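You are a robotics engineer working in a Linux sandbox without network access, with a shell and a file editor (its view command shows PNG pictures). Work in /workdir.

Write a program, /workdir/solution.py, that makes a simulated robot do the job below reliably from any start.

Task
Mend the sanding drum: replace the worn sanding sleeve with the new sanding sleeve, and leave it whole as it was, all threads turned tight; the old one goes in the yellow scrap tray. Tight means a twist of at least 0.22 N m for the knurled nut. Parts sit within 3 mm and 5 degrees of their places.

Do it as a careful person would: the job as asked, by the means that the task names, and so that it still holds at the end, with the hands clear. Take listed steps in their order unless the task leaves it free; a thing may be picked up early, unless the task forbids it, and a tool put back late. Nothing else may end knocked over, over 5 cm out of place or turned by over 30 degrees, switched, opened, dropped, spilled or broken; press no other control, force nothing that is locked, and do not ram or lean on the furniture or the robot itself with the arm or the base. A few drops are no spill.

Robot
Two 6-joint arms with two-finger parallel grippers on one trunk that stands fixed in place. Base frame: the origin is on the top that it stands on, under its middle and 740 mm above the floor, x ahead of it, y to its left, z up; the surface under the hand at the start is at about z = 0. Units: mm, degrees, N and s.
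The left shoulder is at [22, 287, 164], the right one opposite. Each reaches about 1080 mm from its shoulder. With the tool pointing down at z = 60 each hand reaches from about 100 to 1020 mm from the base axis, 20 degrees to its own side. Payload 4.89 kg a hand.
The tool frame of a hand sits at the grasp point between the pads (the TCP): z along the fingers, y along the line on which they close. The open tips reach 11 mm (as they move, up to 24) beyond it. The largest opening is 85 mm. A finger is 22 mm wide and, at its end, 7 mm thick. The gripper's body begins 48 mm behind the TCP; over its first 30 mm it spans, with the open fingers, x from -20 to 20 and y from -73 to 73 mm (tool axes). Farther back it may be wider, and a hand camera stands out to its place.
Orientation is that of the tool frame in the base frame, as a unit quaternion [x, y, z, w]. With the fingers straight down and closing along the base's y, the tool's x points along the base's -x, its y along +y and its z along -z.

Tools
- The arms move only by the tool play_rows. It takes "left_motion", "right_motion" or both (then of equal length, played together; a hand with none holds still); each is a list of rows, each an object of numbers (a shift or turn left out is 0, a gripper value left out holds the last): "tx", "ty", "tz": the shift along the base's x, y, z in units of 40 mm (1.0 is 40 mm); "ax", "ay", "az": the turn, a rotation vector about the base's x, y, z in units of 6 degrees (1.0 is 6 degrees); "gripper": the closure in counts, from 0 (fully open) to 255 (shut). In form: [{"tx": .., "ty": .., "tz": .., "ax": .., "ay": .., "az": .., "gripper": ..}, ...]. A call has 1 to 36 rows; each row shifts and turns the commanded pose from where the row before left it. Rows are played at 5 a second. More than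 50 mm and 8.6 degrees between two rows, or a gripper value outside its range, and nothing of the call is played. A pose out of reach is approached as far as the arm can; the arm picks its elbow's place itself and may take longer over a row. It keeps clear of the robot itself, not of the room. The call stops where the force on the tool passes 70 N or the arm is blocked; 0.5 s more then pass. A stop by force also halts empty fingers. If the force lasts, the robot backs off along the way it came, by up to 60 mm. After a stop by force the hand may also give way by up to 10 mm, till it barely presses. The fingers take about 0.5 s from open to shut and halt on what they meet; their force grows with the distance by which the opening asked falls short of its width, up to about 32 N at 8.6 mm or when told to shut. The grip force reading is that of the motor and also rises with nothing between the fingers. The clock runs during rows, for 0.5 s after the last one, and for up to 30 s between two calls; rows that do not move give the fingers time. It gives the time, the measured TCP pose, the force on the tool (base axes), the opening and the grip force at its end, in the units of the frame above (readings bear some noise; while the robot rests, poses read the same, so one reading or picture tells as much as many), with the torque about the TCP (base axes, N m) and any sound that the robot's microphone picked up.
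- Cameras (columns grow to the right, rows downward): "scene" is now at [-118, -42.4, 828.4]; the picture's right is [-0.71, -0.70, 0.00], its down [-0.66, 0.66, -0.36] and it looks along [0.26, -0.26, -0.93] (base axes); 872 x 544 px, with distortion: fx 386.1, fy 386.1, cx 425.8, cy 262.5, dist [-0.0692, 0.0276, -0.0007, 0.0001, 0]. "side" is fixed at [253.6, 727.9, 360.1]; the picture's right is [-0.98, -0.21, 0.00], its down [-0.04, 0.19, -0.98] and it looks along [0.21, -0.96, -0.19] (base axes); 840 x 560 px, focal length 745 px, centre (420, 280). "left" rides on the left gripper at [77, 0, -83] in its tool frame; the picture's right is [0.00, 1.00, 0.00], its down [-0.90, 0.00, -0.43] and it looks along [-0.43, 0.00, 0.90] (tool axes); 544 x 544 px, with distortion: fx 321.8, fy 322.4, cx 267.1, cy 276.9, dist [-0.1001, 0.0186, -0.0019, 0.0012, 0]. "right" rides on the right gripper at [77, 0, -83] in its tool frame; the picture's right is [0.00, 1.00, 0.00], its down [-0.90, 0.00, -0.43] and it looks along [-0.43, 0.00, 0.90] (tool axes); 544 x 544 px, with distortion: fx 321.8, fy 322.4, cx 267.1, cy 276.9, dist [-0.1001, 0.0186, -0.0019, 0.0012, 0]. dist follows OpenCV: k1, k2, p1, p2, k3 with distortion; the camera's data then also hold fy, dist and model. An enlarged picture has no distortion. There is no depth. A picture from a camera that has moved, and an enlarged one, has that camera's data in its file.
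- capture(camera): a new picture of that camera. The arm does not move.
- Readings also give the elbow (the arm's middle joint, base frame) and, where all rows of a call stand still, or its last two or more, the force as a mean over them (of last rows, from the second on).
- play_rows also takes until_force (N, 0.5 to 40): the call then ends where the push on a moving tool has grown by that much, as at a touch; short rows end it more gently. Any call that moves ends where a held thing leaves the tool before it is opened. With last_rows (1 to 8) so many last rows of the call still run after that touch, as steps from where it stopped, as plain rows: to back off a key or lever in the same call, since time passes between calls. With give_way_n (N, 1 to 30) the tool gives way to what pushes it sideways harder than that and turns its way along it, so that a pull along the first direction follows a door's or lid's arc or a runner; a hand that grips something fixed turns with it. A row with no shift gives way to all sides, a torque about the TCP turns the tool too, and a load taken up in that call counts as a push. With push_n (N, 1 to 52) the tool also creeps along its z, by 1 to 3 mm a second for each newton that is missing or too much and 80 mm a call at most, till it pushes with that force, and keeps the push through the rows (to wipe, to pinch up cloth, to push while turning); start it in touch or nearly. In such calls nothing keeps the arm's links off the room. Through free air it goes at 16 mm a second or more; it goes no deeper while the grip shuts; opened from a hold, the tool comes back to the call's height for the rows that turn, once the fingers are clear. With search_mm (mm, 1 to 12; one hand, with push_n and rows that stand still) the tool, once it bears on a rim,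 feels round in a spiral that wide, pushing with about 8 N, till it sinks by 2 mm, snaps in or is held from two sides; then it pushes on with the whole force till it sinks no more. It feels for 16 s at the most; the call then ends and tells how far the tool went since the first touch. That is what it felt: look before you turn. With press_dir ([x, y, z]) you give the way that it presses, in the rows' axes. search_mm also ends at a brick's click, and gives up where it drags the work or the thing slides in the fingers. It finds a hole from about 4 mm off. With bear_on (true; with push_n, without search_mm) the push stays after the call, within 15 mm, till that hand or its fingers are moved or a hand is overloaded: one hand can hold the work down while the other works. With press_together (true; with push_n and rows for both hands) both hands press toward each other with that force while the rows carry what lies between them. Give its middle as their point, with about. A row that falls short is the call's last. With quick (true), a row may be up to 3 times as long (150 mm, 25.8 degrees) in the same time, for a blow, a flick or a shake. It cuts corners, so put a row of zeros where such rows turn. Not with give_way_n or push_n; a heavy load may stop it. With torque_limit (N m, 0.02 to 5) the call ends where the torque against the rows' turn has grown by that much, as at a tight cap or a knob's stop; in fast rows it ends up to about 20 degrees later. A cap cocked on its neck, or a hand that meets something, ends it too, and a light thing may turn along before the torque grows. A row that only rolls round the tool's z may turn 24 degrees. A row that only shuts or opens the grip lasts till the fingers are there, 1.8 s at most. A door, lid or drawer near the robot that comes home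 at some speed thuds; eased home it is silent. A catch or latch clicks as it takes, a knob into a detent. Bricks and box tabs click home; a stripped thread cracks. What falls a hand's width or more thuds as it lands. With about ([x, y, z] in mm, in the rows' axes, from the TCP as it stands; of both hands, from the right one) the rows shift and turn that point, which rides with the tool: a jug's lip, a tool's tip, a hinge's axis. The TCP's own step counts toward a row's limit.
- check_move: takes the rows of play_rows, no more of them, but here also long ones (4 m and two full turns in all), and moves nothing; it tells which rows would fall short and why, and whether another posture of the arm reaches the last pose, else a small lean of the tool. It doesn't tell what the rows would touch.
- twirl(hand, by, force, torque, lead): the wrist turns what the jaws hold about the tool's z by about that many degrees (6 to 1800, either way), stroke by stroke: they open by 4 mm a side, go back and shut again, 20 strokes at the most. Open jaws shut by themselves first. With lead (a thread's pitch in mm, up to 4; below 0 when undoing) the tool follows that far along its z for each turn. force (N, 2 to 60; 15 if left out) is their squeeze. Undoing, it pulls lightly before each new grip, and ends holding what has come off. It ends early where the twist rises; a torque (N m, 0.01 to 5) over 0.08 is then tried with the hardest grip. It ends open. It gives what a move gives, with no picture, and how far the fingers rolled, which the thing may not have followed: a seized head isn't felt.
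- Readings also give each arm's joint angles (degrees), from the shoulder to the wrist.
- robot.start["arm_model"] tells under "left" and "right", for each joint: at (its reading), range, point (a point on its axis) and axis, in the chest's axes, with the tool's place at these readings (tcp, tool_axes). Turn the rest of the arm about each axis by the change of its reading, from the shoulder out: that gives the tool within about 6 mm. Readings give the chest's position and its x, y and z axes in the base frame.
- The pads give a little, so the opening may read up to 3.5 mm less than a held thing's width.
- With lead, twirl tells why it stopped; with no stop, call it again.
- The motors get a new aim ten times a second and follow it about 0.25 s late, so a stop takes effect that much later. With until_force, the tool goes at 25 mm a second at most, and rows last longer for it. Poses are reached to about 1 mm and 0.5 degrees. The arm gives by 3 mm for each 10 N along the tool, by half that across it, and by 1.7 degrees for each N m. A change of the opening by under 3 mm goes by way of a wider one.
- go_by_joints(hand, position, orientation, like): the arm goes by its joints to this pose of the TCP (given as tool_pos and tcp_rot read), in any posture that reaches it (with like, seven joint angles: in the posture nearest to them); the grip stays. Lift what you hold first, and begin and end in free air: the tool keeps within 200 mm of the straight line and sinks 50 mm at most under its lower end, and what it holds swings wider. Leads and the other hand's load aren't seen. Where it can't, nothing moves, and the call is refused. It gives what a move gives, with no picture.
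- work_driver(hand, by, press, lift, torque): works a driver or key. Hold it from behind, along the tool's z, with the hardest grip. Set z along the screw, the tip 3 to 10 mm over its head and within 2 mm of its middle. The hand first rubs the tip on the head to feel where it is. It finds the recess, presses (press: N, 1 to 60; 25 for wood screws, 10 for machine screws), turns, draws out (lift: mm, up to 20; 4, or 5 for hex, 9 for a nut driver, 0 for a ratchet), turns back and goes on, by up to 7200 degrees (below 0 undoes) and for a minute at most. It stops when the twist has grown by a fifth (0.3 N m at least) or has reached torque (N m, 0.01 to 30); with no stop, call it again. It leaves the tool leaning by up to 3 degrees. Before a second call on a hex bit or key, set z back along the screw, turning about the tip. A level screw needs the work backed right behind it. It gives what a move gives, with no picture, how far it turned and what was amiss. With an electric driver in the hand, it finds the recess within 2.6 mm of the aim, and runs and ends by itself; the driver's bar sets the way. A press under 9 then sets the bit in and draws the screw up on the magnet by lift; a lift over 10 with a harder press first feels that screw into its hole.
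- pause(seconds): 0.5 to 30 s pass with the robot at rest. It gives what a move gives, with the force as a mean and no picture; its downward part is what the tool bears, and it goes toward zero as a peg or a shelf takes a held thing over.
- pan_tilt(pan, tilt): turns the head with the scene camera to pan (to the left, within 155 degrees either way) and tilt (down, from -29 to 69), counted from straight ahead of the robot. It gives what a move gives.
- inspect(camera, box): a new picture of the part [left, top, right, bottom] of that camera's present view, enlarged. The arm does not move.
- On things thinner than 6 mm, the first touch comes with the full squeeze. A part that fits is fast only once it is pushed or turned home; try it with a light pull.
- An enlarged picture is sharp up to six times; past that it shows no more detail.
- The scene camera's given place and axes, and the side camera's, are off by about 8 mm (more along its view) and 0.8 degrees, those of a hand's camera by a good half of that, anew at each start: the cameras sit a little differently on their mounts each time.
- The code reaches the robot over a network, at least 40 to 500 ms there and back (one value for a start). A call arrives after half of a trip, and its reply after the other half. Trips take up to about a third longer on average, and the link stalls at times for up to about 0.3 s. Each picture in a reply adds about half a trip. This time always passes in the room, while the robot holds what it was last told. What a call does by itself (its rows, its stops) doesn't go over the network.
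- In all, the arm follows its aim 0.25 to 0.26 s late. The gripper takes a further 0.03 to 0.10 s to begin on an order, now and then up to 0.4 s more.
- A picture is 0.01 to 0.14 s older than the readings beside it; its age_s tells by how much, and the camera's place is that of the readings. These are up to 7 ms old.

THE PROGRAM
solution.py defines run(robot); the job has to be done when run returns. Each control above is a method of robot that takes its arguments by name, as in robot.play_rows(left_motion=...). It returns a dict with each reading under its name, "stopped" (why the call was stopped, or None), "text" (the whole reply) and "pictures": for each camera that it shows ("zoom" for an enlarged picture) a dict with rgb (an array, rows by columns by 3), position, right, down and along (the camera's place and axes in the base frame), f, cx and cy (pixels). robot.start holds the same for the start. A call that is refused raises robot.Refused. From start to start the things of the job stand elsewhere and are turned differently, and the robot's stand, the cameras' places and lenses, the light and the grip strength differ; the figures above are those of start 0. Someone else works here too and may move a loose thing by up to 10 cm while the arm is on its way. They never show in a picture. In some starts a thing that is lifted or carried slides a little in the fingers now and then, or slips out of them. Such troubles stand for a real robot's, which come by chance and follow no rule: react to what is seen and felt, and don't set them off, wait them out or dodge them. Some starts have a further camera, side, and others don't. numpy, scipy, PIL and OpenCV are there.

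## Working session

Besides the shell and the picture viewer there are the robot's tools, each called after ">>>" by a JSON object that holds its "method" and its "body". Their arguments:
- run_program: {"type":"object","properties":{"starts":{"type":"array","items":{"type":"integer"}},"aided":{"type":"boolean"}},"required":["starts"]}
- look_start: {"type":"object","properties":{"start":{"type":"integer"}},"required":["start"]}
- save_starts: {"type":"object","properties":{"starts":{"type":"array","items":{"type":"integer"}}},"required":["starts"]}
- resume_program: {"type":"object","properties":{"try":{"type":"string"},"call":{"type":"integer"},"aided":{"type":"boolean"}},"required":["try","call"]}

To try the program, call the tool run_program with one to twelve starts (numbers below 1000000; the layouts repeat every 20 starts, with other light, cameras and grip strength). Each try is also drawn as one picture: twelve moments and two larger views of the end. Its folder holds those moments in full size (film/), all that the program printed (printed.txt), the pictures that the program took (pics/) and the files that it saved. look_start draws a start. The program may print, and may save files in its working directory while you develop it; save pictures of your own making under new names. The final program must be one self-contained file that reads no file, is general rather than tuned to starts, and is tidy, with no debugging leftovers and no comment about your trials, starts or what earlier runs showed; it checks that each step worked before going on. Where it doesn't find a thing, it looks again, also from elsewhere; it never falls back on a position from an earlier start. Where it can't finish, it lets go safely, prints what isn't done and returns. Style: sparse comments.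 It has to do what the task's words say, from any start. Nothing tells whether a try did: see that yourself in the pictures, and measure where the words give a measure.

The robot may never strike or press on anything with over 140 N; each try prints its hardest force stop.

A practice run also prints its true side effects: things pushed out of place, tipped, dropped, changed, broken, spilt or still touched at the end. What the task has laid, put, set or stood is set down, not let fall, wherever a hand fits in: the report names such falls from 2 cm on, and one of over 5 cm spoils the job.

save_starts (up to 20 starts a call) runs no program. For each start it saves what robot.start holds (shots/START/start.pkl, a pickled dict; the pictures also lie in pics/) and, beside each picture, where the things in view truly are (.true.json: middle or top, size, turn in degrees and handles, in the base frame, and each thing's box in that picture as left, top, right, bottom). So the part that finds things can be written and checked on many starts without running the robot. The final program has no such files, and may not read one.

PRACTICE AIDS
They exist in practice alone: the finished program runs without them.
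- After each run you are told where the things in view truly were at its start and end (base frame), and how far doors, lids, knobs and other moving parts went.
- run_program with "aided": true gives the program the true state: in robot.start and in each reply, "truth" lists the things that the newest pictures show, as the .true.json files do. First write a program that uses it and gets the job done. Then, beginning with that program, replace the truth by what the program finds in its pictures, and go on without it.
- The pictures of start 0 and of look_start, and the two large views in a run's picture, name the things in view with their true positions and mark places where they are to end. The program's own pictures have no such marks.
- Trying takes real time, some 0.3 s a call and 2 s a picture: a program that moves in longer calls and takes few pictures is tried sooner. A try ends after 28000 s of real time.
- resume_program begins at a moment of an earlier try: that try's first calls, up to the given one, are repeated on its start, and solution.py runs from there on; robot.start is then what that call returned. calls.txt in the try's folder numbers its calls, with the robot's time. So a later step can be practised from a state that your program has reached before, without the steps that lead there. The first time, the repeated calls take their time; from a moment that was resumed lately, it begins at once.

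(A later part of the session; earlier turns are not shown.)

```bash
cd /workdir; cat src/head.py src/hand.py src/job.py
```

```text
"""Replace the worn sleeve of the sanding drum, with the right hand and its camera."""
from collections import namedtuple

import cv2
import numpy as np
from scipy.optimize import least_squares
from scipy.spatial.transform import Rotation as Rot

DOWN = Rot.from_quat([0, 1, 0, 0])

# seat: height of the underside on the drum; hold: height of the TCP over the underside;
# rings: round edges seen from above, as (radius, depth below the top, weight)
Part = namedtuple("Part", "name radius height seat hold rings")
SLEEVE_RINGS = ((26.9, 0, 1.0), (25.0, 0, 1.0))
NUT = Part("knurled nut", 17.0, 18.0, 113.0, 27.0, ((16.7, 0, 1.0), (5.5, 0, 0.7)))
DISC = Part("guide disc", 27.0, 12.0, 101.0, 22.5, ((26.55, 0, 1.0), (5.1, 0, 0.4)))
PLATE = Part("pressure plate", 26.5, 9.0, 92.0, 21.8, ((26.0, 0, 1.0), (5.0, 0, 0.4)))
WORN = Part("worn sleeve", 27.5, 49.0, 42.0, 48.0, SLEEVE_RINGS)
NEW = Part("new sleeve", 27.5, 49.0, 42.0, 48.0, SLEEVE_RINGS)
SLEEVES = (WORN, NEW)

STACK_RINGS = NUT.rings + ((26.55, 18, 1.0),)
STACK_TOP = NUT.seat + NUT.height
SPINDLE_TOP = 129.0
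THREAD_START = 122.0
RUBBER_TOP = 92.0
TRAY_FLOOR = 4.0
LEAFLET_LEAN = np.radians(22)

PITCH = 1.5
STROKE = 330.0
TIGHT = 0.4
SLEEVE_SQUEEZE = 9.0
HOVER = 60.0
CLEAR = 172.0
LEAST_SCORE = 0.25
LOOKOUTS = ((310, -70, 400), (330, 110, 400), (330, -250, 400), (430, -20, 420), (230, -70, 400))


class Trouble(Exception):
    """A step did not work."""
def row(shift=(0, 0, 0), turn=(0, 0, 0), width=None):
    values = dict(zip(("tx", "ty", "tz", "ax", "ay", "az"), np.r_[np.divide(shift, 40), np.divide(turn, 6)].tolist()))
    if width is not None:
        values["gripper"] = int(np.clip(round((85 - width) * 3), 0, 255))
    return values


def about_z(degrees):
    return Rot.from_euler("z", degrees, degrees=True)


def distance(a, b):
    """How far apart two places are, seen from above."""
    return float(np.hypot(a[0] - b[0], a[1] - b[1]))


class Hand:
    """One arm and the pose that it was last told: aim, yaw (not wrapped) and lean from straight down."""

    def __init__(self, robot, side):
        self.robot, self.side, self.reply = robot, side, robot.start
        self.sync()

    def reading(self, name):
        return np.array(self.reply[f"{self.side}_{name}"], float)

    @property
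    def pos(self):
        return self.reading("tool_pos")

    @property
    def rot(self):
        return Rot.from_quat(self.reading("tcp_rot"))

    @property
    def width(self):
        return float(self.reading("grip_width"))

    @property
    def squeeze(self):
        return float(self.reading("finger_force"))

    def sync(self):
        joints, turn = self.reading("joint angles"), self.rot * DOWN.inv()
        rough = joints[0] - joints[-1]
        self.aim = self.pos
        self.yaw = rough + (turn.as_euler("xyz", degrees=True)[2] - rough + 180) % 360 - 180
        self.lean = (about_z(-self.yaw) * turn).as_rotvec(degrees=True)

    def roll_range(self):
        middle = self.reading("joint angles")[0]
        return middle - STROKE / 2, middle + STROKE / 2

    def rows_to(self, goal, step=40.0, width=None):
        """Rows along a straight line, which also set the tool upright."""
        shift = np.asarray(goal, float) - self.aim
        turn = -about_z(self.yaw).apply(self.lean)
        count = int(max(np.linalg.norm(shift) / step, np.linalg.norm(turn) / 4)) + 1
        self.aim, self.lean = np.array(goal, float), np.zeros(3)
        return [row(shift / count, turn / count, width)] * count

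    def rows_rolling(self, yaw, rise=0.0):
        count = int(np.ceil(abs(yaw - self.yaw) / 23.9))
        rows = [row((0, 0, rise / count), (0, 0, (yaw - self.yaw) / count)) for _ in range(count)]
        self.aim, self.yaw = self.aim + [0, 0, rise if count else 0], yaw
        return rows

    def play(self, rows, **options):
        """Returns why the rows were stopped, or None."""
        for first in range(0, len(rows), 36):
            self.reply = self.robot.play_rows(**{self.side + "_motion": rows[first:first + 36]}, **options)
            stopped = self.reply["stopped"]
            if stopped or "push_n" in options:
                self.sync()
            if stopped and "left the tool" in stopped:
                raise Trouble("the part slipped out of the fingers")
            if stopped:
                return stopped
        return None

    def play_free(self, rows):
        """Rows through free air, which end at rest."""
        stopped = self.play(rows + [row(), row()])
        if stopped or np.linalg.norm(self.pos - self.aim) > 8:
            self.sync()
            raise Trouble(f"the arm did not get there ({stopped or 'it fell short'})")

    def go(self, goal, width=None):
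        self.play_free(self.rows_to(goal, width=width))

    def settle(self, goal):
        for _ in range(3):
            miss = np.asarray(goal) - self.pos
            if np.abs(miss).max() < 0.55:
                return
            self.play(self.rows_to(self.aim + np.clip(0.8 * miss, -4, 4)) + [row()])

    def feel(self, z, force):
        """Go straight up or down to this height; True if something was met on the way."""
        return bool(self.play(self.rows_to([*self.aim[:2], z], step=4.0) + [row()], until_force=force))

    def grip(self, width):
        self.play([row(width=width)])

    def twirl(self, **options):
        self.reply = self.robot.twirl(hand=self.side, **options)
        self.sync()
        return self.reply["stopped"] or ""
class Job:
    def __init__(self, robot):
        self.robot = robot
        self.hand = Hand(robot, "right")
        self.lens, self.mount, self.grey = None, np.zeros(6), None
        self.axis = self.tray = self.leaflet = None
        self.places = {}  # the middle of each part's underside
        self.taken = []  # spots that looked free and were not
        self.held, self.held_at = None, None  # the part in the fingers, and its underside from the TCP
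        self.sleeve_squeeze = SLEEVE_SQUEEZE

    # Seeing

    def look(self):
        pic = dict(self.robot.capture(camera="right")["pictures"]["right"])
        if self.lens is None:
            self.lens = self.hand.rot.inv().apply(pic["position"] - self.hand.pos)
        # The tool's own reading gives the camera's place in the frame that the arm moves in.
        pic["position"] = self.hand.pos + self.hand.rot.apply(self.lens)
        keep(self, pic)  # dev
        return View(pic, self.mount)

    def lookouts(self, near=None):
        """Wide views of the bench, the first one from over the given place."""
        poses = LOOKOUTS if near is None else ((np.clip(near[0], 230, 430), np.clip(near[1], -350, 180), 330),) + LOOKOUTS
        for pose in poses:
            self.travel(pose, 0)
            yield self.look()

    def on_drum(self, place):
        return place[2] > 30

    def floor_at(self, xy):
        return TRAY_FLOOR if self.tray.gap(np.r_[xy[:2], -50]) < 0 else 0.0

    def spot_on_bench(self, view, part, near, reach, unless=()):
        others = [p for other, p in self.places.items() if other is not part and not self.on_drum(p)]
        top = self.floor_at(near) + part.height
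        for xy, score in ring_peaks(view, part.rings, top, near[:2], reach, count=6):
            free = all(distance(xy, p) > 20 for p in [self.axis, *others, *unless]) and self.leaflet.gap(np.r_[xy, 0]) > 10
            if score > LEAST_SCORE:  # dev
                note("bench?", part.name, xy, score, free)  # dev
            if score > LEAST_SCORE and free and looks_like(view, self.grey, part, xy, top):
                return np.r_[xy, self.floor_at(xy)]
        return None

    def spot_on_drum(self, view, part):
        tops = part.height + np.arange(part.seat - 5, SPINDLE_TOP + 3, 0.75)
        top, score = ring_height(view, part.rings, self.axis, tops)
        note("drum?", part.name, "over seat", top - part.height - part.seat, score)  # dev
        if score > LEAST_SCORE and looks_like(view, self.grey, part, self.axis, top):
            under = top - part.height
            return np.r_[self.axis, part.seat if abs(under - part.seat) < (1.5 if part is NUT else 2.5) else under]
        return None

    def search(self, part, last, unless):
        for view in self.lookouts(last):
            place = self.spot_on_bench(view, part, view.origin + [80, 0, 0], 250, unless)
            if place is not None:
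                return place
        raise Trouble(f"the {part.name} is nowhere to be seen")

    def locate(self, part):
        """Bring the open hand over the part, wherever it is now."""
        place, misses = self.places[part], []
        for _ in range(8):
            self.travel(place + [0, 0, part.height + HOVER], self.best_yaw(part, place), 85)
            view = self.look()
            seen = self.spot_on_drum(view, part) if self.on_drum(place) else self.spot_on_bench(view, part, place, 25)
            if seen is None:
                misses.append(place)
                place = self.search(part, place, misses)
                continue
            self.places[part] = seen
            if np.linalg.norm(seen - place) < 8:
                return seen
            place = seen
        raise Trouble(f"the {part.name} was not found")

    def locate_tray(self):
        for view in self.lookouts(self.tray.centre):
            tray = find_tray(view, self.grey)
            note("tray", tray)  # dev
            if tray:
                self.tray = tray
                return
        raise Trouble("the scrap tray is nowhere to be seen")

    def check_hold(self):
        """See that the part still sits in the fingers as it was gripped."""
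        part = self.held
        under = self.hand.pos + self.held_at
        found = ring_peaks(self.look(), part.rings, under[2] + part.height, under[:2], 8)
        note("hold", part.name, [(xy - under[:2], score) for xy, score in found])  # dev
        if not self.holding(part):
            raise Trouble(f"the {part.name} is not in the fingers")
        if not found or found[0][1] < LEAST_SCORE or distance(found[0][0], under) > 3:
            raise Trouble(f"the {part.name} has slid in the fingers")

    # Finding room

    def obstacles(self, without):
        things = [post((0, 0), 75, 900), post((22, -287), 80, 300), post((22, 287), 150, 300), self.leaflet, self.tray,
                  post(self.axis, 68, 10), post(self.axis, 28, RUBBER_TOP), post(self.axis, 6, SPINDLE_TOP)]
        return things + [post(p[:2], part.radius, p[2] + part.height) for part, p in self.places.items() if part is not without]

    def room(self, part, place, yaw):
        points = about_z(yaw).apply(hand_points(2 * part.radius + 18)) + place + [0, 0, part.hold]
        things = [thing for thing in self.obstacles(part) if thing is not self.tray or place[2] == 0]
        return min(thing.gap(points).min() for thing in things)

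    def best_yaw(self, part, place):
        if self.on_drum(place):
            return 0
        return max(range(-90, 196, 15), key=lambda yaw: min(self.room(part, place, yaw), 22) - abs(yaw) / 60)

    def free_spot(self, part):
        """A place on the bench near the hand, well apart from everything else."""
        spots = level_grid((300, -30), 0, 320, 10).reshape(-1, 3)
        spots = spots[(spots[:, 0] > 130) & (spots[:, 0] < self.leaflet.foot[0] - 30) & (spots[:, 1] < 230)]
        gaps = np.min([thing.gap(spots) for thing in self.obstacles(part) + self.taken], 0) - part.radius
        costs = np.linalg.norm(spots[:, :2] - self.hand.pos[:2], axis=1) + 3 * np.maximum(50 - gaps, 0)
        for spot in spots[gaps > 20][np.argsort(costs[gaps > 20])]:
            if self.room(part, spot, 0) > 20:
                return spot
        raise Trouble(f"there is no room for the {part.name}")

    # Handling

    def travel(self, goal, yaw, width=None):
        """Go over everything on the bench, and roll where the camera is farther from the mast."""
        hand, rows = self.hand, []
        if distance(hand.aim, goal) > 12 or abs(yaw - hand.yaw) > 5:
            level = max(CLEAR, SPINDLE_TOP + 14 - self.held_at[2] if self.held else 0, min(hand.aim[2], goal[2]))
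            while self.leaflet and self.leaflet.gap(np.linspace([*hand.aim[:2], level - 48], [*goal[:2], level - 48])).min() < 70:
                level += 20
            roll_first = np.hypot(*hand.aim[:2]) > np.hypot(*goal[:2])
            if hand.aim[2] < level - 2:
                rows += hand.rows_to([*hand.aim[:2], level]) + [row()]
            if roll_first:
                rows += hand.rows_rolling(yaw)
            rows += hand.rows_to([*goal[:2], max(level, goal[2])], width=width) + hand.rows_rolling(yaw) + [row()]
        hand.play_free(rows + hand.rows_to(goal, width=width))

    def holding(self, part):
        return abs(self.hand.width - 2 * part.radius + 1) < 3.5 and self.hand.squeeze > 2

    def pinch(self, part, force):
        """Shut the fingers on the part with about this force; returns the opening asked for."""
        width = 2 * part.radius - 1.3 - force / 3.7
        for _ in range(4):
            self.hand.play([row(width=width), row()])
            lack = force - self.hand.squeeze
            if abs(lack) < 1.6 or abs(self.hand.width - width) < 0.3:
                break
            width -= lack / 3.7
        return width

    def grasp(self, part):
        hand = self.hand
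        place = self.locate(part)
        grasp = place + [0, 0, part.hold]
        hand.go([*grasp[:2], hand.aim[2]], width=2 * part.radius + 18)
        if hand.feel(grasp[2] + 1, 6):
            raise Trouble(f"the fingers met something beside the {part.name}")
        hand.settle(grasp)
        found = ring_peaks(self.look(), part.rings, place[2] + part.height, grasp[:2], 8)
        note("between", part.name, [(xy - grasp[:2], score) for xy, score in found])  # dev
        if not found or found[0][1] < LEAST_SCORE or distance(found[0][0], grasp) > 4:
            raise Trouble(f"the {part.name} is not between the fingers")
        if part in SLEEVES:
            # A harder grip would clamp the sleeve to the rubber drum.
            self.pinch(part, self.sleeve_squeeze)
        else:
            hand.grip(0)
        if not self.holding(part):
            raise Trouble(f"the fingers missed the {part.name}")
        self.held, self.held_at = part, np.array([0, 0, place[2] - hand.pos[2]])

    def release(self):
        hand, part = self.hand, self.held
        under = hand.pos + self.held_at
        on_axis = distance(under, self.axis) < 8 and self.on_drum(under)
        self.places[part] = np.r_[self.axis, under[2]] if on_axis else np.r_[under[:2], self.floor_at(under)]
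        self.held = None
        hand.grip(2 * part.radius + 16)
        hand.go([*hand.aim[:2], under[2] + part.height + HOVER])

    def lift_off_drum(self):
        for force in (8, 12, 16):
            if not self.hand.feel(SPINDLE_TOP + 15 - self.held_at[2], force):
                return
        raise Trouble(f"the {self.held.name} does not come off")

    def set_down(self, spot, yaw):
        hand, part = self.hand, self.held
        rest = spot[2] - self.held_at[2]
        self.travel([*spot[:2], rest + 60], yaw)
        for _ in range(3):
            if not hand.feel(rest - 6, 3) or hand.pos[2] < rest + 3:
                break
        self.look()  # dev
        if hand.pos[2] > rest + 15:
            self.taken.append(post(spot[:2], 40, 50))
            raise Trouble(f"something is in the way of the {part.name}")
        if not self.holding(part):
            raise Trouble(f"the {part.name} is not in the fingers")
        self.release()

    def let_go(self):
        """After trouble: put down what is still held, and rise."""
        hand, part = self.hand, self.held
        hand.play([row(), row()])
        if part and self.holding(part):
            under = hand.pos + self.held_at
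            if distance(under, self.axis) < 8 and self.on_drum(under) and under[2] < SPINDLE_TOP - 4:
                hand.feel(part.seat - self.held_at[2], 5)
                self.release()
            else:
                self.set_down(self.free_spot(part), 0)
        self.held = None
        hand.grip(min(hand.width + 16, 85) if hand.squeeze > 2 else hand.width)
        hand.go([*hand.aim[:2], max(hand.aim[2], CLEAR)])

    # The nut

    def unscrew(self):
        """Turn the gripped nut stroke by stroke until it lifts."""
        hand = self.hand
        low, high = hand.roll_range()
        for _ in range(10):
            hand.play([row(width=46)] + hand.rows_rolling(low) + [row(), row(width=0)])
            if not self.holding(NUT):
                raise Trouble("the fingers missed the nut")
            turned = hand.aim + [0, 0, PITCH * STROKE / 360]
            if hand.play(hand.rows_rolling(high, turned[2] - hand.aim[2]) + hand.rows_to(turned + [0, 0, 3.5]) + [row()]):
                raise Trouble("the nut is stuck")
            note("lag", hand.aim[2] - hand.pos[2])  # dev
            if hand.aim[2] - hand.pos[2] < 1.5 and not hand.feel(turned[2] + 12, 8):
                return
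            hand.play(hand.rows_to(turned))
        raise Trouble("the nut does not come loose")

    def start_thread(self):
        hand = self.hand
        for _ in range(3):
            low, high = hand.roll_range()
            if hand.yaw < high - 20:
                hand.play([row(width=46)] + hand.rows_rolling(high) + [row(), row(width=0)])
            hand.play(hand.rows_rolling(low, -PITCH * STROKE / 360), push_n=5)
            level = hand.pos[2]
            hand.play(hand.rows_to([*self.axis, level + 3]) + [row()])
            caught = hand.pos[2] < level + 1.5
            hand.play(hand.rows_to([*self.axis, level]))
            note("caught", caught, level)  # dev
            if caught:
                return
        raise Trouble("the nut's thread does not catch")

    def run_down(self):
        """Light strokes that end short of the seat, or where the nut begins to bear."""
        hand = self.hand
        low, high = hand.roll_range()
        lowest = NUT.seat + NUT.hold
        for _ in range(int((hand.pos[2] + self.held_at[2] - NUT.seat) / (PITCH * STROKE / 360))):
            hand.play([row(width=44)] + hand.rows_rolling(high) + [row(), row(width=29.7), row()])
            if hand.play(hand.rows_rolling(low, -min(PITCH * STROKE / 360, hand.aim[2] - lowest)), torque_limit=0.15):
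                break

    # The steps

    def clear_left_arm(self):
        left = Hand(self.robot, "left")
        left.play_free(left.rows_to([*left.aim[:2], 420]) + left.rows_to([450, 340, 420]))

    def survey(self):
        for view in self.lookouts():
            self.grey = np.median(view.rgb[:300].reshape(-1, 3), 0)
            self.tray = self.tray or find_tray(view, self.grey)
            self.leaflet = self.leaflet or find_leaflet(view)
            if self.leaflet and self.axis is None:
                self.axis = find_drum(view, self.grey, self.leaflet)
            if self.tray and self.axis is not None:
                break
        else:
            raise Trouble("the drum, the tray or the leaflet is not to be seen")
        sleeve = self.spot_on_bench(view, NEW, view.origin + [80, 0, 0], 280)
        self.places[NEW] = self.search(NEW, None, ()) if sleeve is None else sleeve
        note("survey", self.tray, self.leaflet, self.axis, self.places[NEW])  # dev

    def measure_drum(self):
        views = []
        for offset, yaw in (((0, 0, 160), 0), ((10, 45, 54), 0), ((10, -45, 54), 0), ((0, 0, 54), 120),
                            ((0, 0, 54), 0), ((0, 0, 54), -105), ((0, 0, 15), -105)):
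            self.travel(np.r_[self.axis, STACK_TOP] + offset, yaw, 85)
            views.append(self.look())
        self.mount, self.axis = fit_mount(views, self.axis)
        for part in (WORN, PLATE, DISC, NUT):
            self.places[part] = np.r_[self.axis, part.seat]

    def take_off(self, part):
        if self.on_drum(self.places[part]):
            self.grasp(part)
            if part is NUT:
                self.unscrew()
            self.lift_off_drum()
            self.look()  # dev
            self.set_down(self.free_spot(part), 0)
        self.locate(part)

    def scrap(self):
        self.grasp(WORN)
        if self.on_drum(self.places[WORN]):
            self.hand.feel(WORN.seat + 58 - self.held_at[2], 12)
            if not self.rubber_stayed():
                self.sleeve_squeeze *= 0.75
                raise Trouble("the rubber drum comes along with the sleeve")
            self.lift_off_drum()
        self.locate_tray()
        spot = np.r_[self.tray.centre, TRAY_FLOOR]
        self.set_down(spot, self.best_yaw(WORN, spot))
        self.locate(WORN)
        self.locate_tray()
        if self.tray.gap(self.places[WORN] - [0, 0, 50]) > -WORN.radius + 6:
            raise Trouble("the worn sleeve is not in the tray")

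    def rubber_stayed(self):
        view = self.look()
        wall = np.vstack([circle(self.axis, z, 25) for z in (50, 58, 66)])
        toward = (view.origin[:2] - self.axis) / distance(view.origin, self.axis)
        _, sat, val = hue_sat_val(view.sample(wall[(wall[:, :2] - self.axis) @ toward > 21])[0], self.grey)
        note("rubber", np.percentile(val, [10, 50, 90]), np.percentile(sat, [10, 50, 90]))  # dev
        return np.mean(val < 0.6) > 0.7

    def slide_on(self):
        """Lower the held part over the spindle, feeling for the hole where it bears on a rim."""
        hand, part = self.hand, self.held
        mouth = RUBBER_TOP if part in SLEEVES else SPINDLE_TOP
        rest = (THREAD_START if part is NUT else part.seat) - self.held_at[2]
        above = np.r_[self.axis, mouth + 4] - self.held_at
        hand.go(above)
        hand.settle(above)
        for _ in range(3):
            hand.feel(rest - 4, 4)
            note("slide", part.name, hand.pos - [*self.axis, rest])  # dev
            if hand.pos[2] > rest + 2:
                hand.play([row(), row()], push_n=7, search_mm=4)
                note("searched", part.name, hand.pos - [*self.axis, rest], hand.lean)  # dev
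            if hand.pos[2] < rest + (2 if part is NUT else 4):
                return
        raise Trouble(f"the {part.name} does not go on")

    def put_on(self, part):
        if not self.on_drum(self.places[part]) or self.locate(part)[2] > (THREAD_START if part is NUT else part.seat) + 2.5:
            self.grasp(part)
            self.travel(np.r_[self.axis, SPINDLE_TOP + 15] - self.held_at, 0)
            self.check_hold()
            if part is NUT:
                self.travel(self.hand.aim, self.hand.roll_range()[1])
            self.slide_on()
            if part is NUT:
                self.start_thread()
                self.run_down()
            self.release()
        place = self.locate(part)
        if not self.on_drum(place) or place[2] > (THREAD_START if part is NUT else part.seat) + 2.5:
            raise Trouble(f"the {part.name} is not on its seat")

    def tighten(self):
        hand = self.hand
        grasp = self.locate(NUT) + [0, 0, NUT.hold]
        hand.grip(48)
        hand.feel(grasp[2] + 1, 6)
        hand.settle(grasp)
        for _ in range(4):
            if "rose to the torque" in hand.twirl(by=720, force=15, torque=TIGHT, lead=PITCH):
                break
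        else:
            raise Trouble("the nut does not get tight")
        hand.go([*self.axis, STACK_TOP + HOVER])
        if self.locate(NUT)[2] > NUT.seat + 2:
            raise Trouble("the nut binds above its seat")

    def stand_clear(self):
        self.hand.go([*self.hand.aim[:2], 330])

    def persist(self, step, *args):
        for tries_left in reversed(range(5)):
            try:
                return step(*args)
            except Trouble as trouble:
                note("TROUBLE", step.__name__, trouble)  # dev
                if not tries_left:
                    raise
                self.let_go()


def run(robot):
    job = Job(robot)
    steps = [("move the left arm aside", job.clear_left_arm),
             ("find the parts", job.survey),
             ("measure the drum", job.measure_drum),
             *((f"take off the {part.name}", job.take_off, part) for part in (NUT, DISC, PLATE)),
             ("put the worn sleeve in the tray", job.scrap),
             *((f"put on the {part.name}", job.put_on, part) for part in (NEW, PLATE, DISC, NUT)),
             ("tighten the nut", job.tighten),
             ("take the hand away", job.stand_clear)]
    for done, (_, step, *args) in enumerate(steps):
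        note("STEP", _)  # dev
        try:
            job.persist(step, *args)
        except (Trouble, robot.Refused) as trouble:
            try:
                job.let_go()
                job.stand_clear()
            except (Trouble, robot.Refused) as further:
                print(f"The hand could not be taken away: {further}.")
            print(f"Stopped: {trouble}. Not done: {', '.join(name for name, *_ in steps[done:])}.")
            return
    print("The new sleeve is on the drum, the nut is tight and the worn sleeve is in the tray.")
```

```bash
cd /workdir; cat src/vis.py src/scene.py src/dev.py lib.py mont.py
```

```text
class View:
    """One picture, with the camera's mounting error taken out."""

    def __init__(self, pic, mount=np.zeros(6)):
        self.pic = pic
        self.rgb = np.ascontiguousarray(pic["rgb"])
        axes = np.array([pic["right"], pic["down"], pic["along"]], float).T
        self.origin = np.array(pic["position"], float) + axes @ mount[:3]
        self.axes = axes @ Rot.from_rotvec(np.radians(mount[3:])).as_matrix()
        self.focal = np.array([pic["f"], pic.get("fy", pic["f"])], float)
        self.middle = np.array([pic["cx"], pic["cy"]], float)
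        self.dist = np.array(pic.get("dist", np.zeros(5)), float)

    def project(self, points):
        c = (np.asarray(points, float) - self.origin) @ self.axes
        depth = np.maximum(c[..., 2], 1e-3)
        x, y = c[..., 0] / depth, c[..., 1] / depth
        r2 = np.minimum(x * x + y * y, 2.0)
        k1, k2, p1, p2, k3 = self.dist
        gain = 1 + r2 * (k1 + r2 * (k2 + r2 * k3))
        u = x * gain + 2 * p1 * x * y + p2 * (r2 + 2 * x * x)
        v = y * gain + 2 * p2 * x * y + p1 * (r2 + 2 * y * y)
        return np.stack([u, v], -1) * self.focal + self.middle

    def on_plane(self, pixels, z):
        """Where the rays through these pixels meet the level plane z."""
        k = np.array([[self.focal[0], 0, self.middle[0]], [0, self.focal[1], self.middle[1]], [0, 0, 1]])
        flat = cv2.undistortPoints(np.asarray(pixels, float).reshape(-1, 1, 2), k, self.dist)[:, 0]
        rays = np.c_[flat, np.ones(len(flat))] @ self.axes.T
        return self.origin[:2] + rays[:, :2] * ((z - self.origin[2]) / rays[:, 2:])

    def sample(self, points):
        uv = self.project(points).astype(np.float32)
        uv = np.clip(uv, -10, 10000).reshape((-1, 1, 2) if uv.ndim == 2 else uv.shape)
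        height, width = self.rgb.shape[:2]
        seen = (uv[..., 0] > 1) & (uv[..., 0] < width - 2) & (uv[..., 1] > 1) & (uv[..., 1] < height - 2)
        colour = cv2.remap(self.rgb.astype(np.float32), uv, None, cv2.INTER_LINEAR, borderMode=cv2.BORDER_REPLICATE)
        return colour.reshape(*points.shape[:-1], 3), seen.reshape(points.shape[:-1])

    def pixel_size(self, point):
        return float((np.asarray(point) - self.origin) @ self.axes[:, 2] / self.focal[0])


def level_grid(centre, z, half, step):
    ticks = np.arange(-int(half / step), int(half / step) + 1) * step
    x, y = np.meshgrid(centre[0] + ticks, centre[1] + ticks, indexing="ij")
    return np.stack([x, y, np.full_like(x, z)], -1)


def circle(centre, z, radius, count=72):
    a = np.linspace(0, 2 * np.pi, count, endpoint=False)
    return np.c_[centre[0] + radius * np.cos(a), centre[1] + radius * np.sin(a), np.full(count, z)]


def ring_scores(view, rings, z, centre, reach, step):
    """For each place near the centre: how well edges there follow the rings (radius, depth below z, weight)."""
    total = 0
    for radius, depth, weight in rings:
        margin = int(radius / step) + 4
        grid = level_grid(centre, z - depth, (int(reach / step) + margin + 0.5) * step, step)
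        colour, seen = view.sample(grid)
        colour = cv2.GaussianBlur(np.log(colour + 25), (0, 0), 0.9)
        gx = cv2.Sobel(colour, cv2.CV_32F, 0, 1, scale=1 / 8)
        gy = cv2.Sobel(colour, cv2.CV_32F, 1, 0, scale=1 / 8)
        power = (gx * gx + gy * gy).mean(2)
        damp = seen / (power + 0.012 ** 2) * np.sqrt(power / (cv2.dilate(power, np.ones((5, 5))) + 1e-9))
        x, y = np.mgrid[-margin:margin + 1, -margin:margin + 1]
        band = np.exp(-0.5 * ((np.hypot(x, y) - radius / step) / 0.7) ** 2)
        angle = 2 * np.arctan2(y, x)
        score = cv2.filter2D((gx * gx - gy * gy).mean(2) * damp, -1, band * np.cos(angle) / band.sum())
        score += cv2.filter2D(2 * (gx * gy).mean(2) * damp, -1, band * np.sin(angle) / band.sum())
        total = total + weight * score[margin:-margin, margin:-margin]
    return total / sum(ring[2] for ring in rings), grid[margin:-margin, margin:-margin, :2]


def ring_peaks(view, rings, z, centre, reach, step=None, count=1):
    step = step or max(view.pixel_size([*centre, z]), 0.25, reach / 200)
    score, grid = ring_scores(view, rings, z, centre, reach, step)
    peaks = np.argwhere((score == cv2.dilate(score, np.ones((9, 9))))[1:-1, 1:-1]) + 1
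    found = []
    for i, j in sorted(peaks, key=lambda p: -score[p[0], p[1]])[:count]:
        lines = (score[i - 1:i + 2, j], score[i, j - 1:j + 2])
        shift = [0.5 * (c - a) / max(2 * b - a - c, 1e-9) for a, b, c in lines]
        found.append((grid[i, j] + step * np.array(shift), float(score[i, j])))
    return found


def ring_height(view, rings, xy, heights):
    """The height at which the rings fit best at this place, and their score there."""
    scores = [ring_scores(view, rings, z, xy, 0.9, 0.4)[0].max() for z in heights]
    return float(heights[np.argmax(scores)]), float(max(scores))


def fit_mount(views, axis):
    """The camera's mounting error and the spindle's place that make all views of the drum agree."""
    mount, level = np.zeros(6), STACK_TOP - 6
    for reach in (14, 3, 3):
        marks = []
        for pic in (view.pic for view in views):
            view = View(pic, mount)
            marks += [(pic, view.project([*xy, level])) for xy, score in ring_peaks(view, STACK_RINGS, STACK_TOP, axis, reach)]
            note("cal", reach, ring_peaks(view, STACK_RINGS, STACK_TOP, axis, reach))  # dev

        def misses(x):
            off = [View(pic, x[:6]).on_plane(pixel, level)[0] - x[6:] for pic, pixel in marks]
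            return np.r_[np.ravel(off) / 0.15, x[:3] / 3, x[3:6] / 0.4]

        fit = least_squares(misses, np.r_[mount, axis])
        mount, axis = fit.x[:6], fit.x[6:]
    note("mount", mount, "axis", axis, "misses", fit.fun[:-6] * 0.15)  # dev
    if len(marks) < len(views) - 1 or np.median(np.abs(fit.fun[:-6])) > 3:
        raise Trouble("the views of the drum do not agree")
    return mount, axis
def hue_sat_val(colour, grey):
    """Colours judged against the grey of the bench, whose value becomes 1."""
    scaled = (np.asarray(colour, np.float32) / grey).astype(np.float32)
    hsv = cv2.cvtColor(scaled.reshape(-1, 1, 3), cv2.COLOR_RGB2HSV).reshape(scaled.shape)
    return hsv[..., 0], hsv[..., 1], hsv[..., 2]


def blobs(view, mask, z):
    """Outlines of the mask's patches on the level z, the largest first."""
    mask = cv2.morphologyEx(mask.astype(np.uint8), cv2.MORPH_OPEN, np.ones((3, 3)))
    found = []
    for contour in cv2.findContours(mask, cv2.RETR_EXTERNAL, cv2.CHAIN_APPROX_NONE)[0]:
        if len(contour) > 20:
            pixels = contour[:, 0]
            outline = view.on_plane(pixels, z).astype(np.float32)
            whole = pixels.min() > 1 and (pixels.max(0) < np.array(mask.shape[::-1]) - 2).all()
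            if np.abs(outline).max() < 900:
                found.append((cv2.contourArea(outline), outline, whole))
    return sorted(found, key=lambda blob: -blob[0])


def box_of(outline):
    """Middle, half sides (the longer first) and the direction of the longer one."""
    centre, sides, angle = cv2.minAreaRect(outline)
    if sides[0] < sides[1]:
        sides, angle = sides[::-1], angle + 90
    return np.array(centre), np.array(sides) / 2, (angle + 90) % 180 - 90


def find_tray(view, grey):
    hue, sat, val = hue_sat_val(view.rgb, grey)
    for area, outline, whole in blobs(view, (hue > 36) & (hue < 62) & (sat > 0.55) & (val > 0.3), 22):
        centre, half, angle = box_of(outline)
        if whole and area > 6000 and 55 < half[0] < 90 and 42 < half[1] < 72:
            return Block(centre, half, angle, 0, 30)
    return None


def find_leaflet(view):
    """The foot of the leaflet is a long straight step from the bench up to white."""
    step, best = 3.0, (0, None)
    grid = level_grid((0, 0), 0, 480, step)
    for angle in np.arange(-24, 24.1, 1.5):
        points = Rot.from_euler("z", angle, degrees=True).apply(grid[80:-80].reshape(-1, 3)) + [480, 0, 0]
        points = points.reshape(-1, grid.shape[1], 3)
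        colour, seen = view.sample(points)
        white = np.log(np.maximum(colour.min(2), 0.6 * np.median(view.rgb)))
        rise = np.clip(white[2:] - white[:-2], 0, 0.4) * (seen[2:] & seen[:-2])
        score = cv2.blur(rise, (int(400 / step), 1), borderType=cv2.BORDER_CONSTANT)
        i, j = np.unravel_index(score.argmax(), score.shape)
        if score[i, j] > best[0]:
            j = int(np.flatnonzero(score[i] > 0.95 * score[i, j]).mean())
            best = (score[i].max(), Leaflet(points[i + 1, j, :2], angle))
    return best[1] if best[0] > 0.16 else None


def find_drum(view, grey, leaflet):
    """The nut and the disc are rings at known heights, over a blue base."""
    for xy, score in ring_peaks(view, STACK_RINGS, STACK_TOP, view.origin[:2] + [90, 0], 260, count=5):
        hue, sat, _ = hue_sat_val(view.sample(circle(xy, 8, 36))[0], grey)
        blue = np.mean((hue > 190) & (hue < 245) & (sat > 0.15))
        note("drum?", xy, score, blue)  # dev
        if score > LEAST_SCORE and blue > 0.2 and leaflet.gap(np.r_[xy, 0]) > 20:
            return xy
    return None


def looks_like(view, grey, part, xy, top):
    """Whether the colours of a round thing suit the part."""
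    if part in SLEEVES:
        hue, sat, _ = hue_sat_val(view.sample(circle(xy, top, 26.5))[0], grey)
        rim = np.mean(((hue < 50) | (hue > 345)) & (sat > 0.12))
        wall = np.vstack([circle(xy, top - depth, 27.5) for depth in (12, 25, 38)])
        facing = wall[((view.origin - wall)[:, :2] * (wall[:, :2] - xy)).sum(1) > 27.5 * 35]
        if len(facing) < 24:
            note("   rim", rim)  # dev
            return rim > 0.5
        hue, sat, _ = hue_sat_val(view.sample(facing)[0], grey)
        red = np.mean(((hue < 20) | (hue > 340)) & (sat > 0.45))
        note("   rim", rim, "red", red)  # dev
        return rim > 0.5 and (red > 0.3) == (part is NEW)
    face = np.vstack([circle(xy, top, part.radius * share) for share in (0.55, 0.8)])
    hue, sat, val = (np.median(c) for c in hue_sat_val(view.sample(face)[0], grey))
    note("   hsv", hue, sat, val)  # dev
    brass = 25 < hue < 75 and sat > 0.3
    return (brass or val > 1.3) if part is NUT else (not brass and val > 0.35)


def hand_points(width):
    """The undersides of fingers, knuckles, body and camera, from the TCP, for the hand at no yaw."""
    slabs = ((-11, 11, width / 2 + 8, -20), (-14, 14, width / 2 + 22, 12), (-20, 20, 73, 38),
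             (-42, 42, 45, 60), (-112, 70, 28, 66))
    return np.array([(x, y, z) for back, front, side, z in slabs
                     for x in np.linspace(back, front, int((front - back) / 9) + 2)
                     for y in np.linspace(-side, side, int(side / 4.5) + 2)])


class Block(namedtuple("Block", "centre half angle rounding top")):
    """An upright box or cylinder on the bench."""

    def gap(self, points):
        turn = Rot.from_euler("z", self.angle, degrees=True).as_matrix()[:2, :2]
        q = np.abs((points[..., :2] - self.centre) @ turn) - self.half
        side = np.linalg.norm(np.maximum(q, 0), axis=-1) + np.minimum(q.max(-1), 0) - self.rounding
        over = points[..., 2] - self.top
        return np.hypot(np.maximum(side, 0), np.maximum(over, 0)) + np.minimum(np.maximum(side, over), 0)


class Leaflet(namedtuple("Leaflet", "foot angle")):
    """A board that leans away from the robot."""

    def gap(self, points):
        turn = Rot.from_euler("z", self.angle, degrees=True).as_matrix()[:2, :2]
        q = (points[..., :2] - self.foot) @ turn
        front = points[..., 2] * np.sin(LEAFLET_LEAN) - q[..., 0] * np.cos(LEAFLET_LEAN)
        return np.maximum(np.maximum(front, np.abs(q[..., 1]) - 235), points[..., 2] - 275)


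def post(xy, radius, top):
    return Block(np.array(xy, float), np.zeros(2), 0, radius, top)
import pickle as _pickle, traceback as _tb
_LOG = []
_STATE = dict(calls=0, pics=[], truth=None, t=0)


def _fmt(x):
    if isinstance(x, (float, np.floating)):
        return f"{x:.2f}"
    if isinstance(x, np.ndarray):
        return _fmt(x.tolist())
    if isinstance(x, (list, tuple)):
        return "[" + " ".join(_fmt(v) for v in x) + "]"
    return str(x)


def note(*a):
    line = " ".join(_fmt(x) for x in a)
    with open("log.txt", "a") as f:
        f.write(line + "\n")
    if a[0] == "STEP":
        _STATE["step"] = a[1]
    if a[0] == "TROUBLE":
        print(f"#{_STATE['calls']} t={_STATE['t']}", line)


def keep(job, pic):
    n = len(_STATE["pics"])
    _STATE["job"] = job
    _STATE["pics"].append(dict(pic={k: v for k, v in pic.items() if k != "rgb"}, mount=job.mount.copy(), tcp=job.hand.pos, yaw=job.hand.yaw,
                               held=job.held and job.held.name, held_at=job.held_at, truth=_STATE["truth"], call=_STATE["calls"], grey=job.grey, width=job.hand.width,
                               where=[f.name for f in _tb.extract_stack()[-5:-2]]))
    _pickle.dump(_STATE["pics"], open("views.pkl", "wb"))
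    names = ("knurled nut", "guide disc", "pressure plate", "worn sanding sleeve", "new sanding sleeve", "rubber drum", "yellow scrap tray")
    note(f"PIC {n}", *[f"{t['name'].split()[0]}={t['centre']}/{t['yaw']}/{t['tilt']}".replace(".0", "").replace(" ", "") for t in _STATE["truth"] or [] if t["name"] in names])


class _Proxy:
    def __init__(self, robot):
        self._r, self.start, self.Refused = robot, robot.start, robot.Refused

    def __getattr__(self, name):
        def call(**k):
            r = getattr(self._r, name)(**k)
            _STATE["calls"] += 1
            if name in ("capture", "inspect"):
                _STATE["truth"] = r.get("truth")
            elif "right_tool_pos" in r:
                _STATE["t"] = r["t"]
                e = np.round((Rot.from_quat(r["right_tcp_rot"]) * DOWN.inv()).as_euler("xyz", degrees=True), 1)
                f = lambda v: " ".join(map(str, v))
                skip = ("left_", "right_", "chest", "t:", "head", "right joints", "left joints", "stopped")
                extra = [l for l in r["text"].split("\n") if not l.startswith(skip)]
                opts = {a: (len(b) if "motion" in a else b) for a, b in k.items()}
                note(f"  #{_STATE['calls']} {name[:5]} {f(f'{a[:7]}={b}' for a, b in opts.items())} t={r['t']} p={f(r['right_tool_pos'])} e={f(e)} F={f(r['right_wrist_force'])} Mz={r['right_moment'][2]} w={r['right_grip_width']} ff={r['right_finger_force']}", (r["stopped"] or "")[:230], extra or "")
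            return r
        return call


def _torque_test(job):
    R, robot = job.hand, job.robot
    R.go([*job.axis, 190], width=52); R.go([*job.axis, 141]); R.settle([*job.axis, 140]); R.grip(0)
    yaw = lambda: [t for t in robot.capture(camera="right")["truth"] if t["name"] == "knurled nut"][0]["yaw"]
    out = [yaw()]
    for k in range(6):
        R.play(R.rows_rolling(R.yaw - 1.5) + [row()] * 2)
        mz = robot.pause(seconds=0.6)["right_moment"][2]
        out.append((mz, yaw()))
        if abs(mz) > 0.55:
            break
    note("TORQUE", out)
    R.grip(55); R.go([*job.axis, 300])


_run = run


def run(robot):
    try:
        _run(_Proxy(robot))
        if "truth" in robot.start and _STATE.get("job") and _STATE["job"].places.get(NUT, [0, 0, 0])[2] == NUT.seat and _STATE["step"] == "take the hand away":
            _torque_test(_STATE["job"])
    finally:
        print("t", _STATE["t"], "calls", _STATE["calls"])
import pickle,time,glob,sys,json
from PIL import Image
for _f in ('head','vis','scene','hand','job'): exec(open(f'/workdir/src/{_f}.py').read())
np.set_printoptions(suppress=True,precision=2,linewidth=200)
VERB=[False]
def note(*a):
    if VERB[0]: print(*[round(float(x),2) if isinstance(x,(float,np.floating)) else x for x in a])
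def keep(*a): pass
def views(run):
    V=pickle.load(open(f'{run}/views.pkl','rb'))
    files=sorted(f for f in glob.glob(f'{run}/pics/*_right.png') if not f.endswith('000_right.png'))
    files=files[-len(V):]
    for v,f in zip(V,files):
        v['file']=f
    return V
def view_of(v):
    return View(dict(v['pic'],rgb=np.array(Image.open(v['file']).convert('RGB'))),v['mount'])
import sys
from PIL import Image, ImageDraw
def mont(files,out,cols=3,size=None):
    ims=[Image.open(f).convert('RGB') for f in files]
    if size: ims=[i.resize((size,int(size*i.height/i.width)),Image.LANCZOS) for i in ims]
    w=max(i.width for i in ims);h=max(i.height for i in ims)
    rows=(len(ims)+cols-1)//cols
    W=Image.new('RGB',(w*min(cols,len(ims)),h*rows))
    for k,(i,f) in enumerate(zip(ims,files)):
        ImageDraw.Draw(i).text((3,3),'/'.join(f.split('/')[-3:]).replace('pics/',''),fill='red')
        W.paste(i,((k%cols)*w,(k//cols)*h))
    W.save(out)
if __name__=='__main__':
    mont(sys.argv[4:],sys.argv[1],int(sys.argv[2]),int(sys.argv[3]) or None)
```

```bash
cd /workdir; for s in 20 21 22 23 24 25 26 27 28 29 30 31; do echo "== $s"; grep -E "TORQUE|TROUBLE" runs/016_start$s/log.txt | cut -c1-330; done; ls runs/016_start20 runs/016_start20/film
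```

```text
== 20
TROUBLE take_off the arm did not get there (stopped in row 9 (right hand): the arm was blocked (forearm on something outside); the commanded pose is now the measured one)
== 21
TROUBLE put_on the new sleeve is not on its seat
TORQUE [31.00 [0.19 31.00] [0.12 31.00] [-0.02 31.00] [-0.01 31.00] [-0.02 31.00] [-0.01 31.00]]
== 22
TORQUE [34.00 [0.12 34.00] [0.09 34.00] [0.02 34.00] [0.03 34.00] [0.00 34.00] [-0.13 34.00]]
== 23
TROUBLE put_on the pressure plate is not between the fingers
TORQUE [36.00 [0.04 36.00] [0.09 36.00] [-0.03 36.00] [-0.05 36.00] [0.14 36.00] [0.13 36.00]]
== 24
TORQUE [36.00 [0.01 36.00] [0.03 36.00] [-0.09 36.00] [-0.04 36.00] [0.11 36.00] [0.08 36.00]]
== 25
TROUBLE put_on the new sleeve is not on its seat
TROUBLE put_on the new sleeve is not on its seat
TORQUE [30.00 [0.11 30.00] [0.02 30.00] [0.06 30.00] [-0.04 30.00] [-0.06 30.00] [-0.09 30.00]]
== 26
TROUBLE take_off the arm did not get there (stopped in row 9 (right hand): the arm was blocked (forearm on something outside); the commanded pose is now the measured one)
== 27
TROUBLE take_off the arm did not get there (stopped in row 9 (right hand): the arm was blocked (forearm on something outside); the commanded pose is now the measured one)
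== 28
TROUBLE take_off the part slipped out of the fingers
TROUBLE take_off there is no room for the pressure plate
== 29
TROUBLE take_off the part slipped out of the fingers
TROUBLE put_on the part slipped out of the fingers
TORQUE [50.00 [0.30 50.00] [0.27 49.00] [0.19 49.00] [0.33 49.00] [0.15 49.00] [0.17 49.00]]
== 30
TROUBLE take_off the arm did not get there (stopped in row 9 (right hand): the arm was blocked (forearm on something outside); the commanded pose is now the measured one)
== 31
TROUBLE put_on the arm did not get there (stopped in row 7 (right hand): the arm was blocked; the commanded pose is now the measured one)
TROUBLE put_on the arm did not get there (stopped in row 3 (right hand): the arm was blocked; the commanded pose is now the measured one)
TROUBLE put_on the arm did not get there (stopped in row 3 (right hand): the arm was blocked (forearm on something outside); the commanded pose is now the measured one)
TROUBLE put_on the arm did not get there (stopped in row 3 (right hand): the arm was blocked (forearm on something outside); the commanded pose is now the measured one)
TROUBLE put_on the arm did not get there (stopped in row 3 (right hand): the arm was blocked; the commanded pose is now the measured one)
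runs/016_start20:
calls.txt
film
film.png
log.txt
pics
printed.txt
solution.py
views.pkl

runs/016_start20/film:
00_0s.png
01_13s.png
02_24s.png
03_37s.png
04_53s.png
05_73s.png
06_94s.png
07_110s.png
08_126s.png
09_143s.png
10_161s.png
11_177s.png
```

```bash
cd /workdir; tail -22 runs/016_start20/log.txt | cut -c1-330; echo; tail -32 runs/016_start22/log.txt | cut -c1-400; cat runs/016_start20/printed.txt | cut -c1-500
```

```text
PIC 17 new=[213,-61,25]/165/0 pressure=[250,32,97]/-90/0 guide=[280,-100,6]/-90/0 knurled=[280,160,9]/-157/0 worn=[250,32,67]/-90/0 yellow=[270,-268,15]/-90/0
bench? guide disc [280.19 -100.56] 0.71 True
   hsv 44.26 0.11 1.56
STEP take off the pressure plate
  #72 play_ right_m=12 t=154.7 p=249.5 33.0 159.9 e=0.0 0.0 0.0 F=-1.0 0.0 -0.5 Mz=0.0 w=85.2 ff=0.1  
PIC 18 new=[213,-61,25]/165/0 pressure=[250,32,97]/-90/0 guide=[280,-100,6]/-90/0 knurled=[280,160,9]/-157/0 worn=[250,32,67]/-90/0 yellow=[270,-268,15]/-90/0
drum? pressure plate over seat 1.00 0.44
   hsv 72.55 0.04 1.13
  #74 play_ right_m=3 t=157.8 p=249.5 33.0 159.9 e=0.0 0.0 0.0 F=0.1 1.1 -0.4 Mz=0.01 w=71.1 ff=0.0  
  #75 play_ right_m=13 until_f=6 t=161.1 p=250.2 31.7 112.6 e=0.0 0.0 0.0 F=-0.2 -0.4 -0.2 Mz=-0.02 w=71.1 ff=0.0  
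  #76 play_ right_m=2 t=162.1 p=250.0 31.7 113.4 e=0.0 0.0 0.0 F=-0.8 -1.1 0.7 Mz=-0.02 w=71.1 ff=0.1  
PIC 19 new=[213,-61,25]/165/0 pressure=[250,32,97]/-90/0 guide=[280,-100,6]/-90/0 knurled=[280,160,9]/-157/0 worn=[250,32,67]/-90/0 yellow=[270,-268,15]/-90/0
between pressure plate [[[-0.40 0.28] 0.40]]
  #78 play_ right_m=1 t=164.1 p=250.0 31.8 113.6 e=0.1 0.0 0.0 F=-0.2 -0.7 0.6 Mz=0.01 w=52.8 ff=40.3  
  #79 play_ right_m=14 until_f=8 t=167.6 p=249.7 31.7 163.7 e=0.1 0.0 0.0 F=0.2 -0.2 -1.0 Mz=0.02 w=52.8 ff=40.7  
PIC 20 rubber=[250,32,67]/-90/0 new=[213,-61,25]/165/0 pressure=[250,32,147]/-90/0 guide=[280,-100,6]/-90/0 knurled=[280,160,9]/-157/0 worn=[250,32,67]/-90/0 yellow=[270,-268,15]/-90/0
  #81 play_ right_m=14 t=171.1 p=159.0 -99.4 165.0 e=0.2 0.3 -0.3 F=0.0 0.6 -0.5 Mz=-0.01 w=52.8 ff=41.0 stopped in row 9 (right hand): the arm was blocked (forearm on something outside); the commanded pose is now the measured one [the right forearm leant on something, up to 123 N hardest press of base, trunk or arm so far: 76 N
TROUBLE take_off the arm did not get there (stopped in row 9 (right hand): the arm was blocked (forearm on something outside); the commanded pose is now the measured one)
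  #82 play_ right_m=2 t=172.1 p=159.0 -99.2 164.9 e=0.2 0.3 -0.3 F=-0.2 -0.6 0.7 Mz=0.03 w=52.8 ff=41.3  [hardest press of base, trunk or arm so far: 76 N stops so far: 1]
  #83 play_ right_m=11 t=174.3 p=155.2 -97.5 166.8 e=-0.5 0.3 -0.5 F=0.1 -0.6 -0.7 Mz=0.03 w=52.8 ff=40.6 stopped in row 4 (right hand): the arm was blocked; the commanded pose is now the measured one [the right forearm leant on something, up to 105 N hardest press of base, trunk or arm so far: 76 N stops so far: 2]
  #84 play_ right_m=2 t=175.4 p=155.2 -97.7 166.7 e=-0.3 0.3 -0.5 F=-0.3 -0.5 0.1 Mz=0.02 w=52.8 ff=40.6  [hardest press of base, trunk or arm so far: 76 N stops so far: 2]
  #85 play_ right_m=11 t=176.8 p=152.7 -104.4 170.1 e=-0.3 0.5 -0.3 F=0.7 -0.4 -1.1 Mz=0.01 w=52.8 ff=40.8 stopped in row 4 (right hand): the arm was blocked (forearm on something outside); the commanded pose is now the measured one [the right forearm leant on something, up to 59 N hardest press of base, trunk or arm so far: 76 

drum? knurled nut over seat 2.50 0.69
   hsv 41.67 0.61 1.43
  #205 play_ right_m=1 t=394.5 p=349.5 32.2 191.5 e=0.2 0.1 0.1 F=-0.3 -0.6 -0.3 Mz=-0.01 w=48.3 ff=0.0  
  #206 play_ right_m=14 until_f=6 t=397.9 p=349.0 30.5 141.0 e=0.2 0.1 0.1 F=0.7 -0.1 0.4 Mz=-0.01 w=48.3 ff=0.1  
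  #207 play_ right_m=2 t=398.9 p=349.3 32.5 142.0 e=0.2 0.1 0.1 F=0.9 0.7 -0.9 Mz=-0.02 w=48.3 ff=0.1  
  #208 twirl hand=right by=720 force=15 torque=0.4 lead=1.5 t=423.5 p=349.3 32.1 140.8 e=0.2 -0.0 17.4 F=-0.8 0.9 -0.4 Mz=0.0 w=50.3 ff=0.1 the twist at the wrist rose to the torque asked for [fingers rolled: 214.0 strokes: 4]
  #209 play_ right_m=4 t=424.9 p=350.3 33.0 191.7 e=0.2 -0.1 17.2 F=0.9 0.3 0.2 Mz=0.0 w=50.3 ff=0.0  
  #210 play_ right_m=6 t=426.6 p=349.7 32.2 194.2 e=0.2 -0.1 0.2 F=0.6 -0.1 0.1 Mz=-0.01 w=85.3 ff=0.0  
PIC 47 new=[350,32,67]/-115/0 pressure=[350,32,96]/-90/0 guide=[350,32,107]/-90/0 knurled=[350,32,122]/34/0 worn=[368,-269,29]/-90/0 yellow=[370,-268,15]/-90/0
drum? knurled nut over seat 1.00 0.70
   hsv 41.74 0.61 1.41
STEP take the hand away
  #212 play_ right_m=6 t=429.0 p=351.7 33.6 330.1 e=0.1 -0.0 0.2 F=-0.2 1.0 -0.5 Mz=0.02 w=85.3 ff=0.1  
  #213 play_ right_m=6 t=430.7 p=350.5 30.7 187.4 e=0.1 -0.0 0.2 F=0.3 0.7 -0.1 Mz=-0.01 w=52.1 ff=0.1  
  #214 play_ right_m=4 t=432.1 p=352.3 31.8 139.1 e=0.1 -0.0 0.2 F=-0.8 0.8 0.3 Mz=-0.05 w=52.1 ff=0.0  
  #215 play_ right_m=2 t=433.1 p=349.3 32.7 140.2 e=0.0 0.0 0.2 F=0.9 -0.7 0.1 Mz=0.03 w=52.1 ff=0.0  
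  #216 play_ right_m=1 t=434.6 p=348.9 32.2 140.2 e=0.0 0.0 0.2 F=-0.8 -0.3 0.6 Mz=-0.06 w=34.0 ff=30.7  
  #218 play_ right_m=3 t=435.9 p=348.6 32.3 140.0 e=0.0 0.0 -1.0 F=2.1 -0.8 0.6 Mz=0.12 w=34.0 ff=30.9  
  #219 pause seconds=0.6 t=437.0 p=348.6 32.3 140.0 e=-0.1 -0.0 -1.3 F=2.5 -2.2 -0.1 Mz=0.12 w=34.0 ff=30.5  
  #221 play_ right_m=3 t=438.3 p=348.3 32.4 140.0 e=-0.2 -0.0 -2.6 F=0.5 -3.7 -0.4 Mz=0.16 w=33.5 ff=31.4  
  #222 pause seconds=0.6 t=439.4 p=348.3 32.4 140.0 e=-0.2 -0.0 -2.9 F=1.0 -4.4 1.1 Mz=0.09 w=33.5 ff=30.3  
  #224 play_ right_m=3 t=440.7 p=348.7 32.4 140.0 e=-0.3 0.1 -4.2 F=-0.3 -2.9 -0.8 Mz=0.11 w=33.5 ff=30.9  
  #225 pause seconds=0.6 t=441.9 p=348.7 32.5 140.1 e=-0.3 0.1 -4.4 F=-1.0 -3.1 0.6 Mz=0.02 w=33.5 ff=31.2  
  #227 play_ right_m=3 t=443.9 p=348.6 32.4 140.1 e=-0.1 -0.1 -5.8 F=1.0 0.9 -2.2 Mz=0.13 w=33.5 ff=31.0  
  #228 pause seconds=0.6 t=445.1 p=348.6 32.4 140.2 e=-0.1 -0.1 -6.0 F=1.3 1.9 -1.7 Mz=0.03 w=33.5 ff=31.0  
  #230 play_ right_m=3 t=446.4 p=348.5 32.5 140.3 e=-0.1 -0.0 -7.0 F=-1.6 -0.2 -2.8 Mz=0.07 w=33.4 ff=30.5  
  #231 pause seconds=0.6 t=447.6 p=348.5 32.5 140.3 e=-0.1 -0.0 -7.2 F=0.2 1.1 -4.0 Mz=0.0 w=33.4 ff=30.6  
  #233 play_ right_m=3 t=448.8 p=348.5 32.5 140.5 e=-0.1 -0.0 -8.9 F=-0.1 0.3 -3.4 Mz=0.06 w=33.4 ff=31.0  
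  #234 pause seconds=0.6 t=450.0 p=348.5 32.5 140.5 e=0.0 0.0 -8.9 F=0.5 1.7 -3.9 Mz=-0.13 w=33.4 ff=30.5  
TORQUE [34.00 [0.12 34.00] [0.09 34.00] [0.02 34.00] [0.03 34.00] [0.00 34.00] [-0.13 34.00]]
  #236 play_ right_m=1 t=451.8 p=348.2 32.4 141.6 e=0.0 0.0 -9.1 F=0.3 0.4 -0.5 Mz=0.0 w=55.4 ff=0.0  
  #237 play_ right_m=6 t=453.6 p=349.1 31.5 300.1 e=0.0 0.0 -9.1 F=0.0 0.1 0.2 Mz=-0.01 w=55.4 ff=0.1  
#81 t=171.1 TROUBLE take_off the arm did not get there (stopped in row 9 (right hand): the arm was blocked (forearm on something outside); the commanded pose is now the measured one)
The hand could not be taken away: the arm did not get there (stopped in row 4 (right hand): the arm was blocked (forearm on something outside); the commanded pose is now the measured one).
Stopped: the arm did not get there (stopped in row 4 (right hand): the arm was blocked; the commanded pose is now the measured one). Not done: take off the pressure plate, put the worn sleeve in the tray, put on the new sleeve, put on the pressure plate, put on the guide disc, put on the knurled nut, tighten the nut, take the hand away.
t 176.8 calls 85
```

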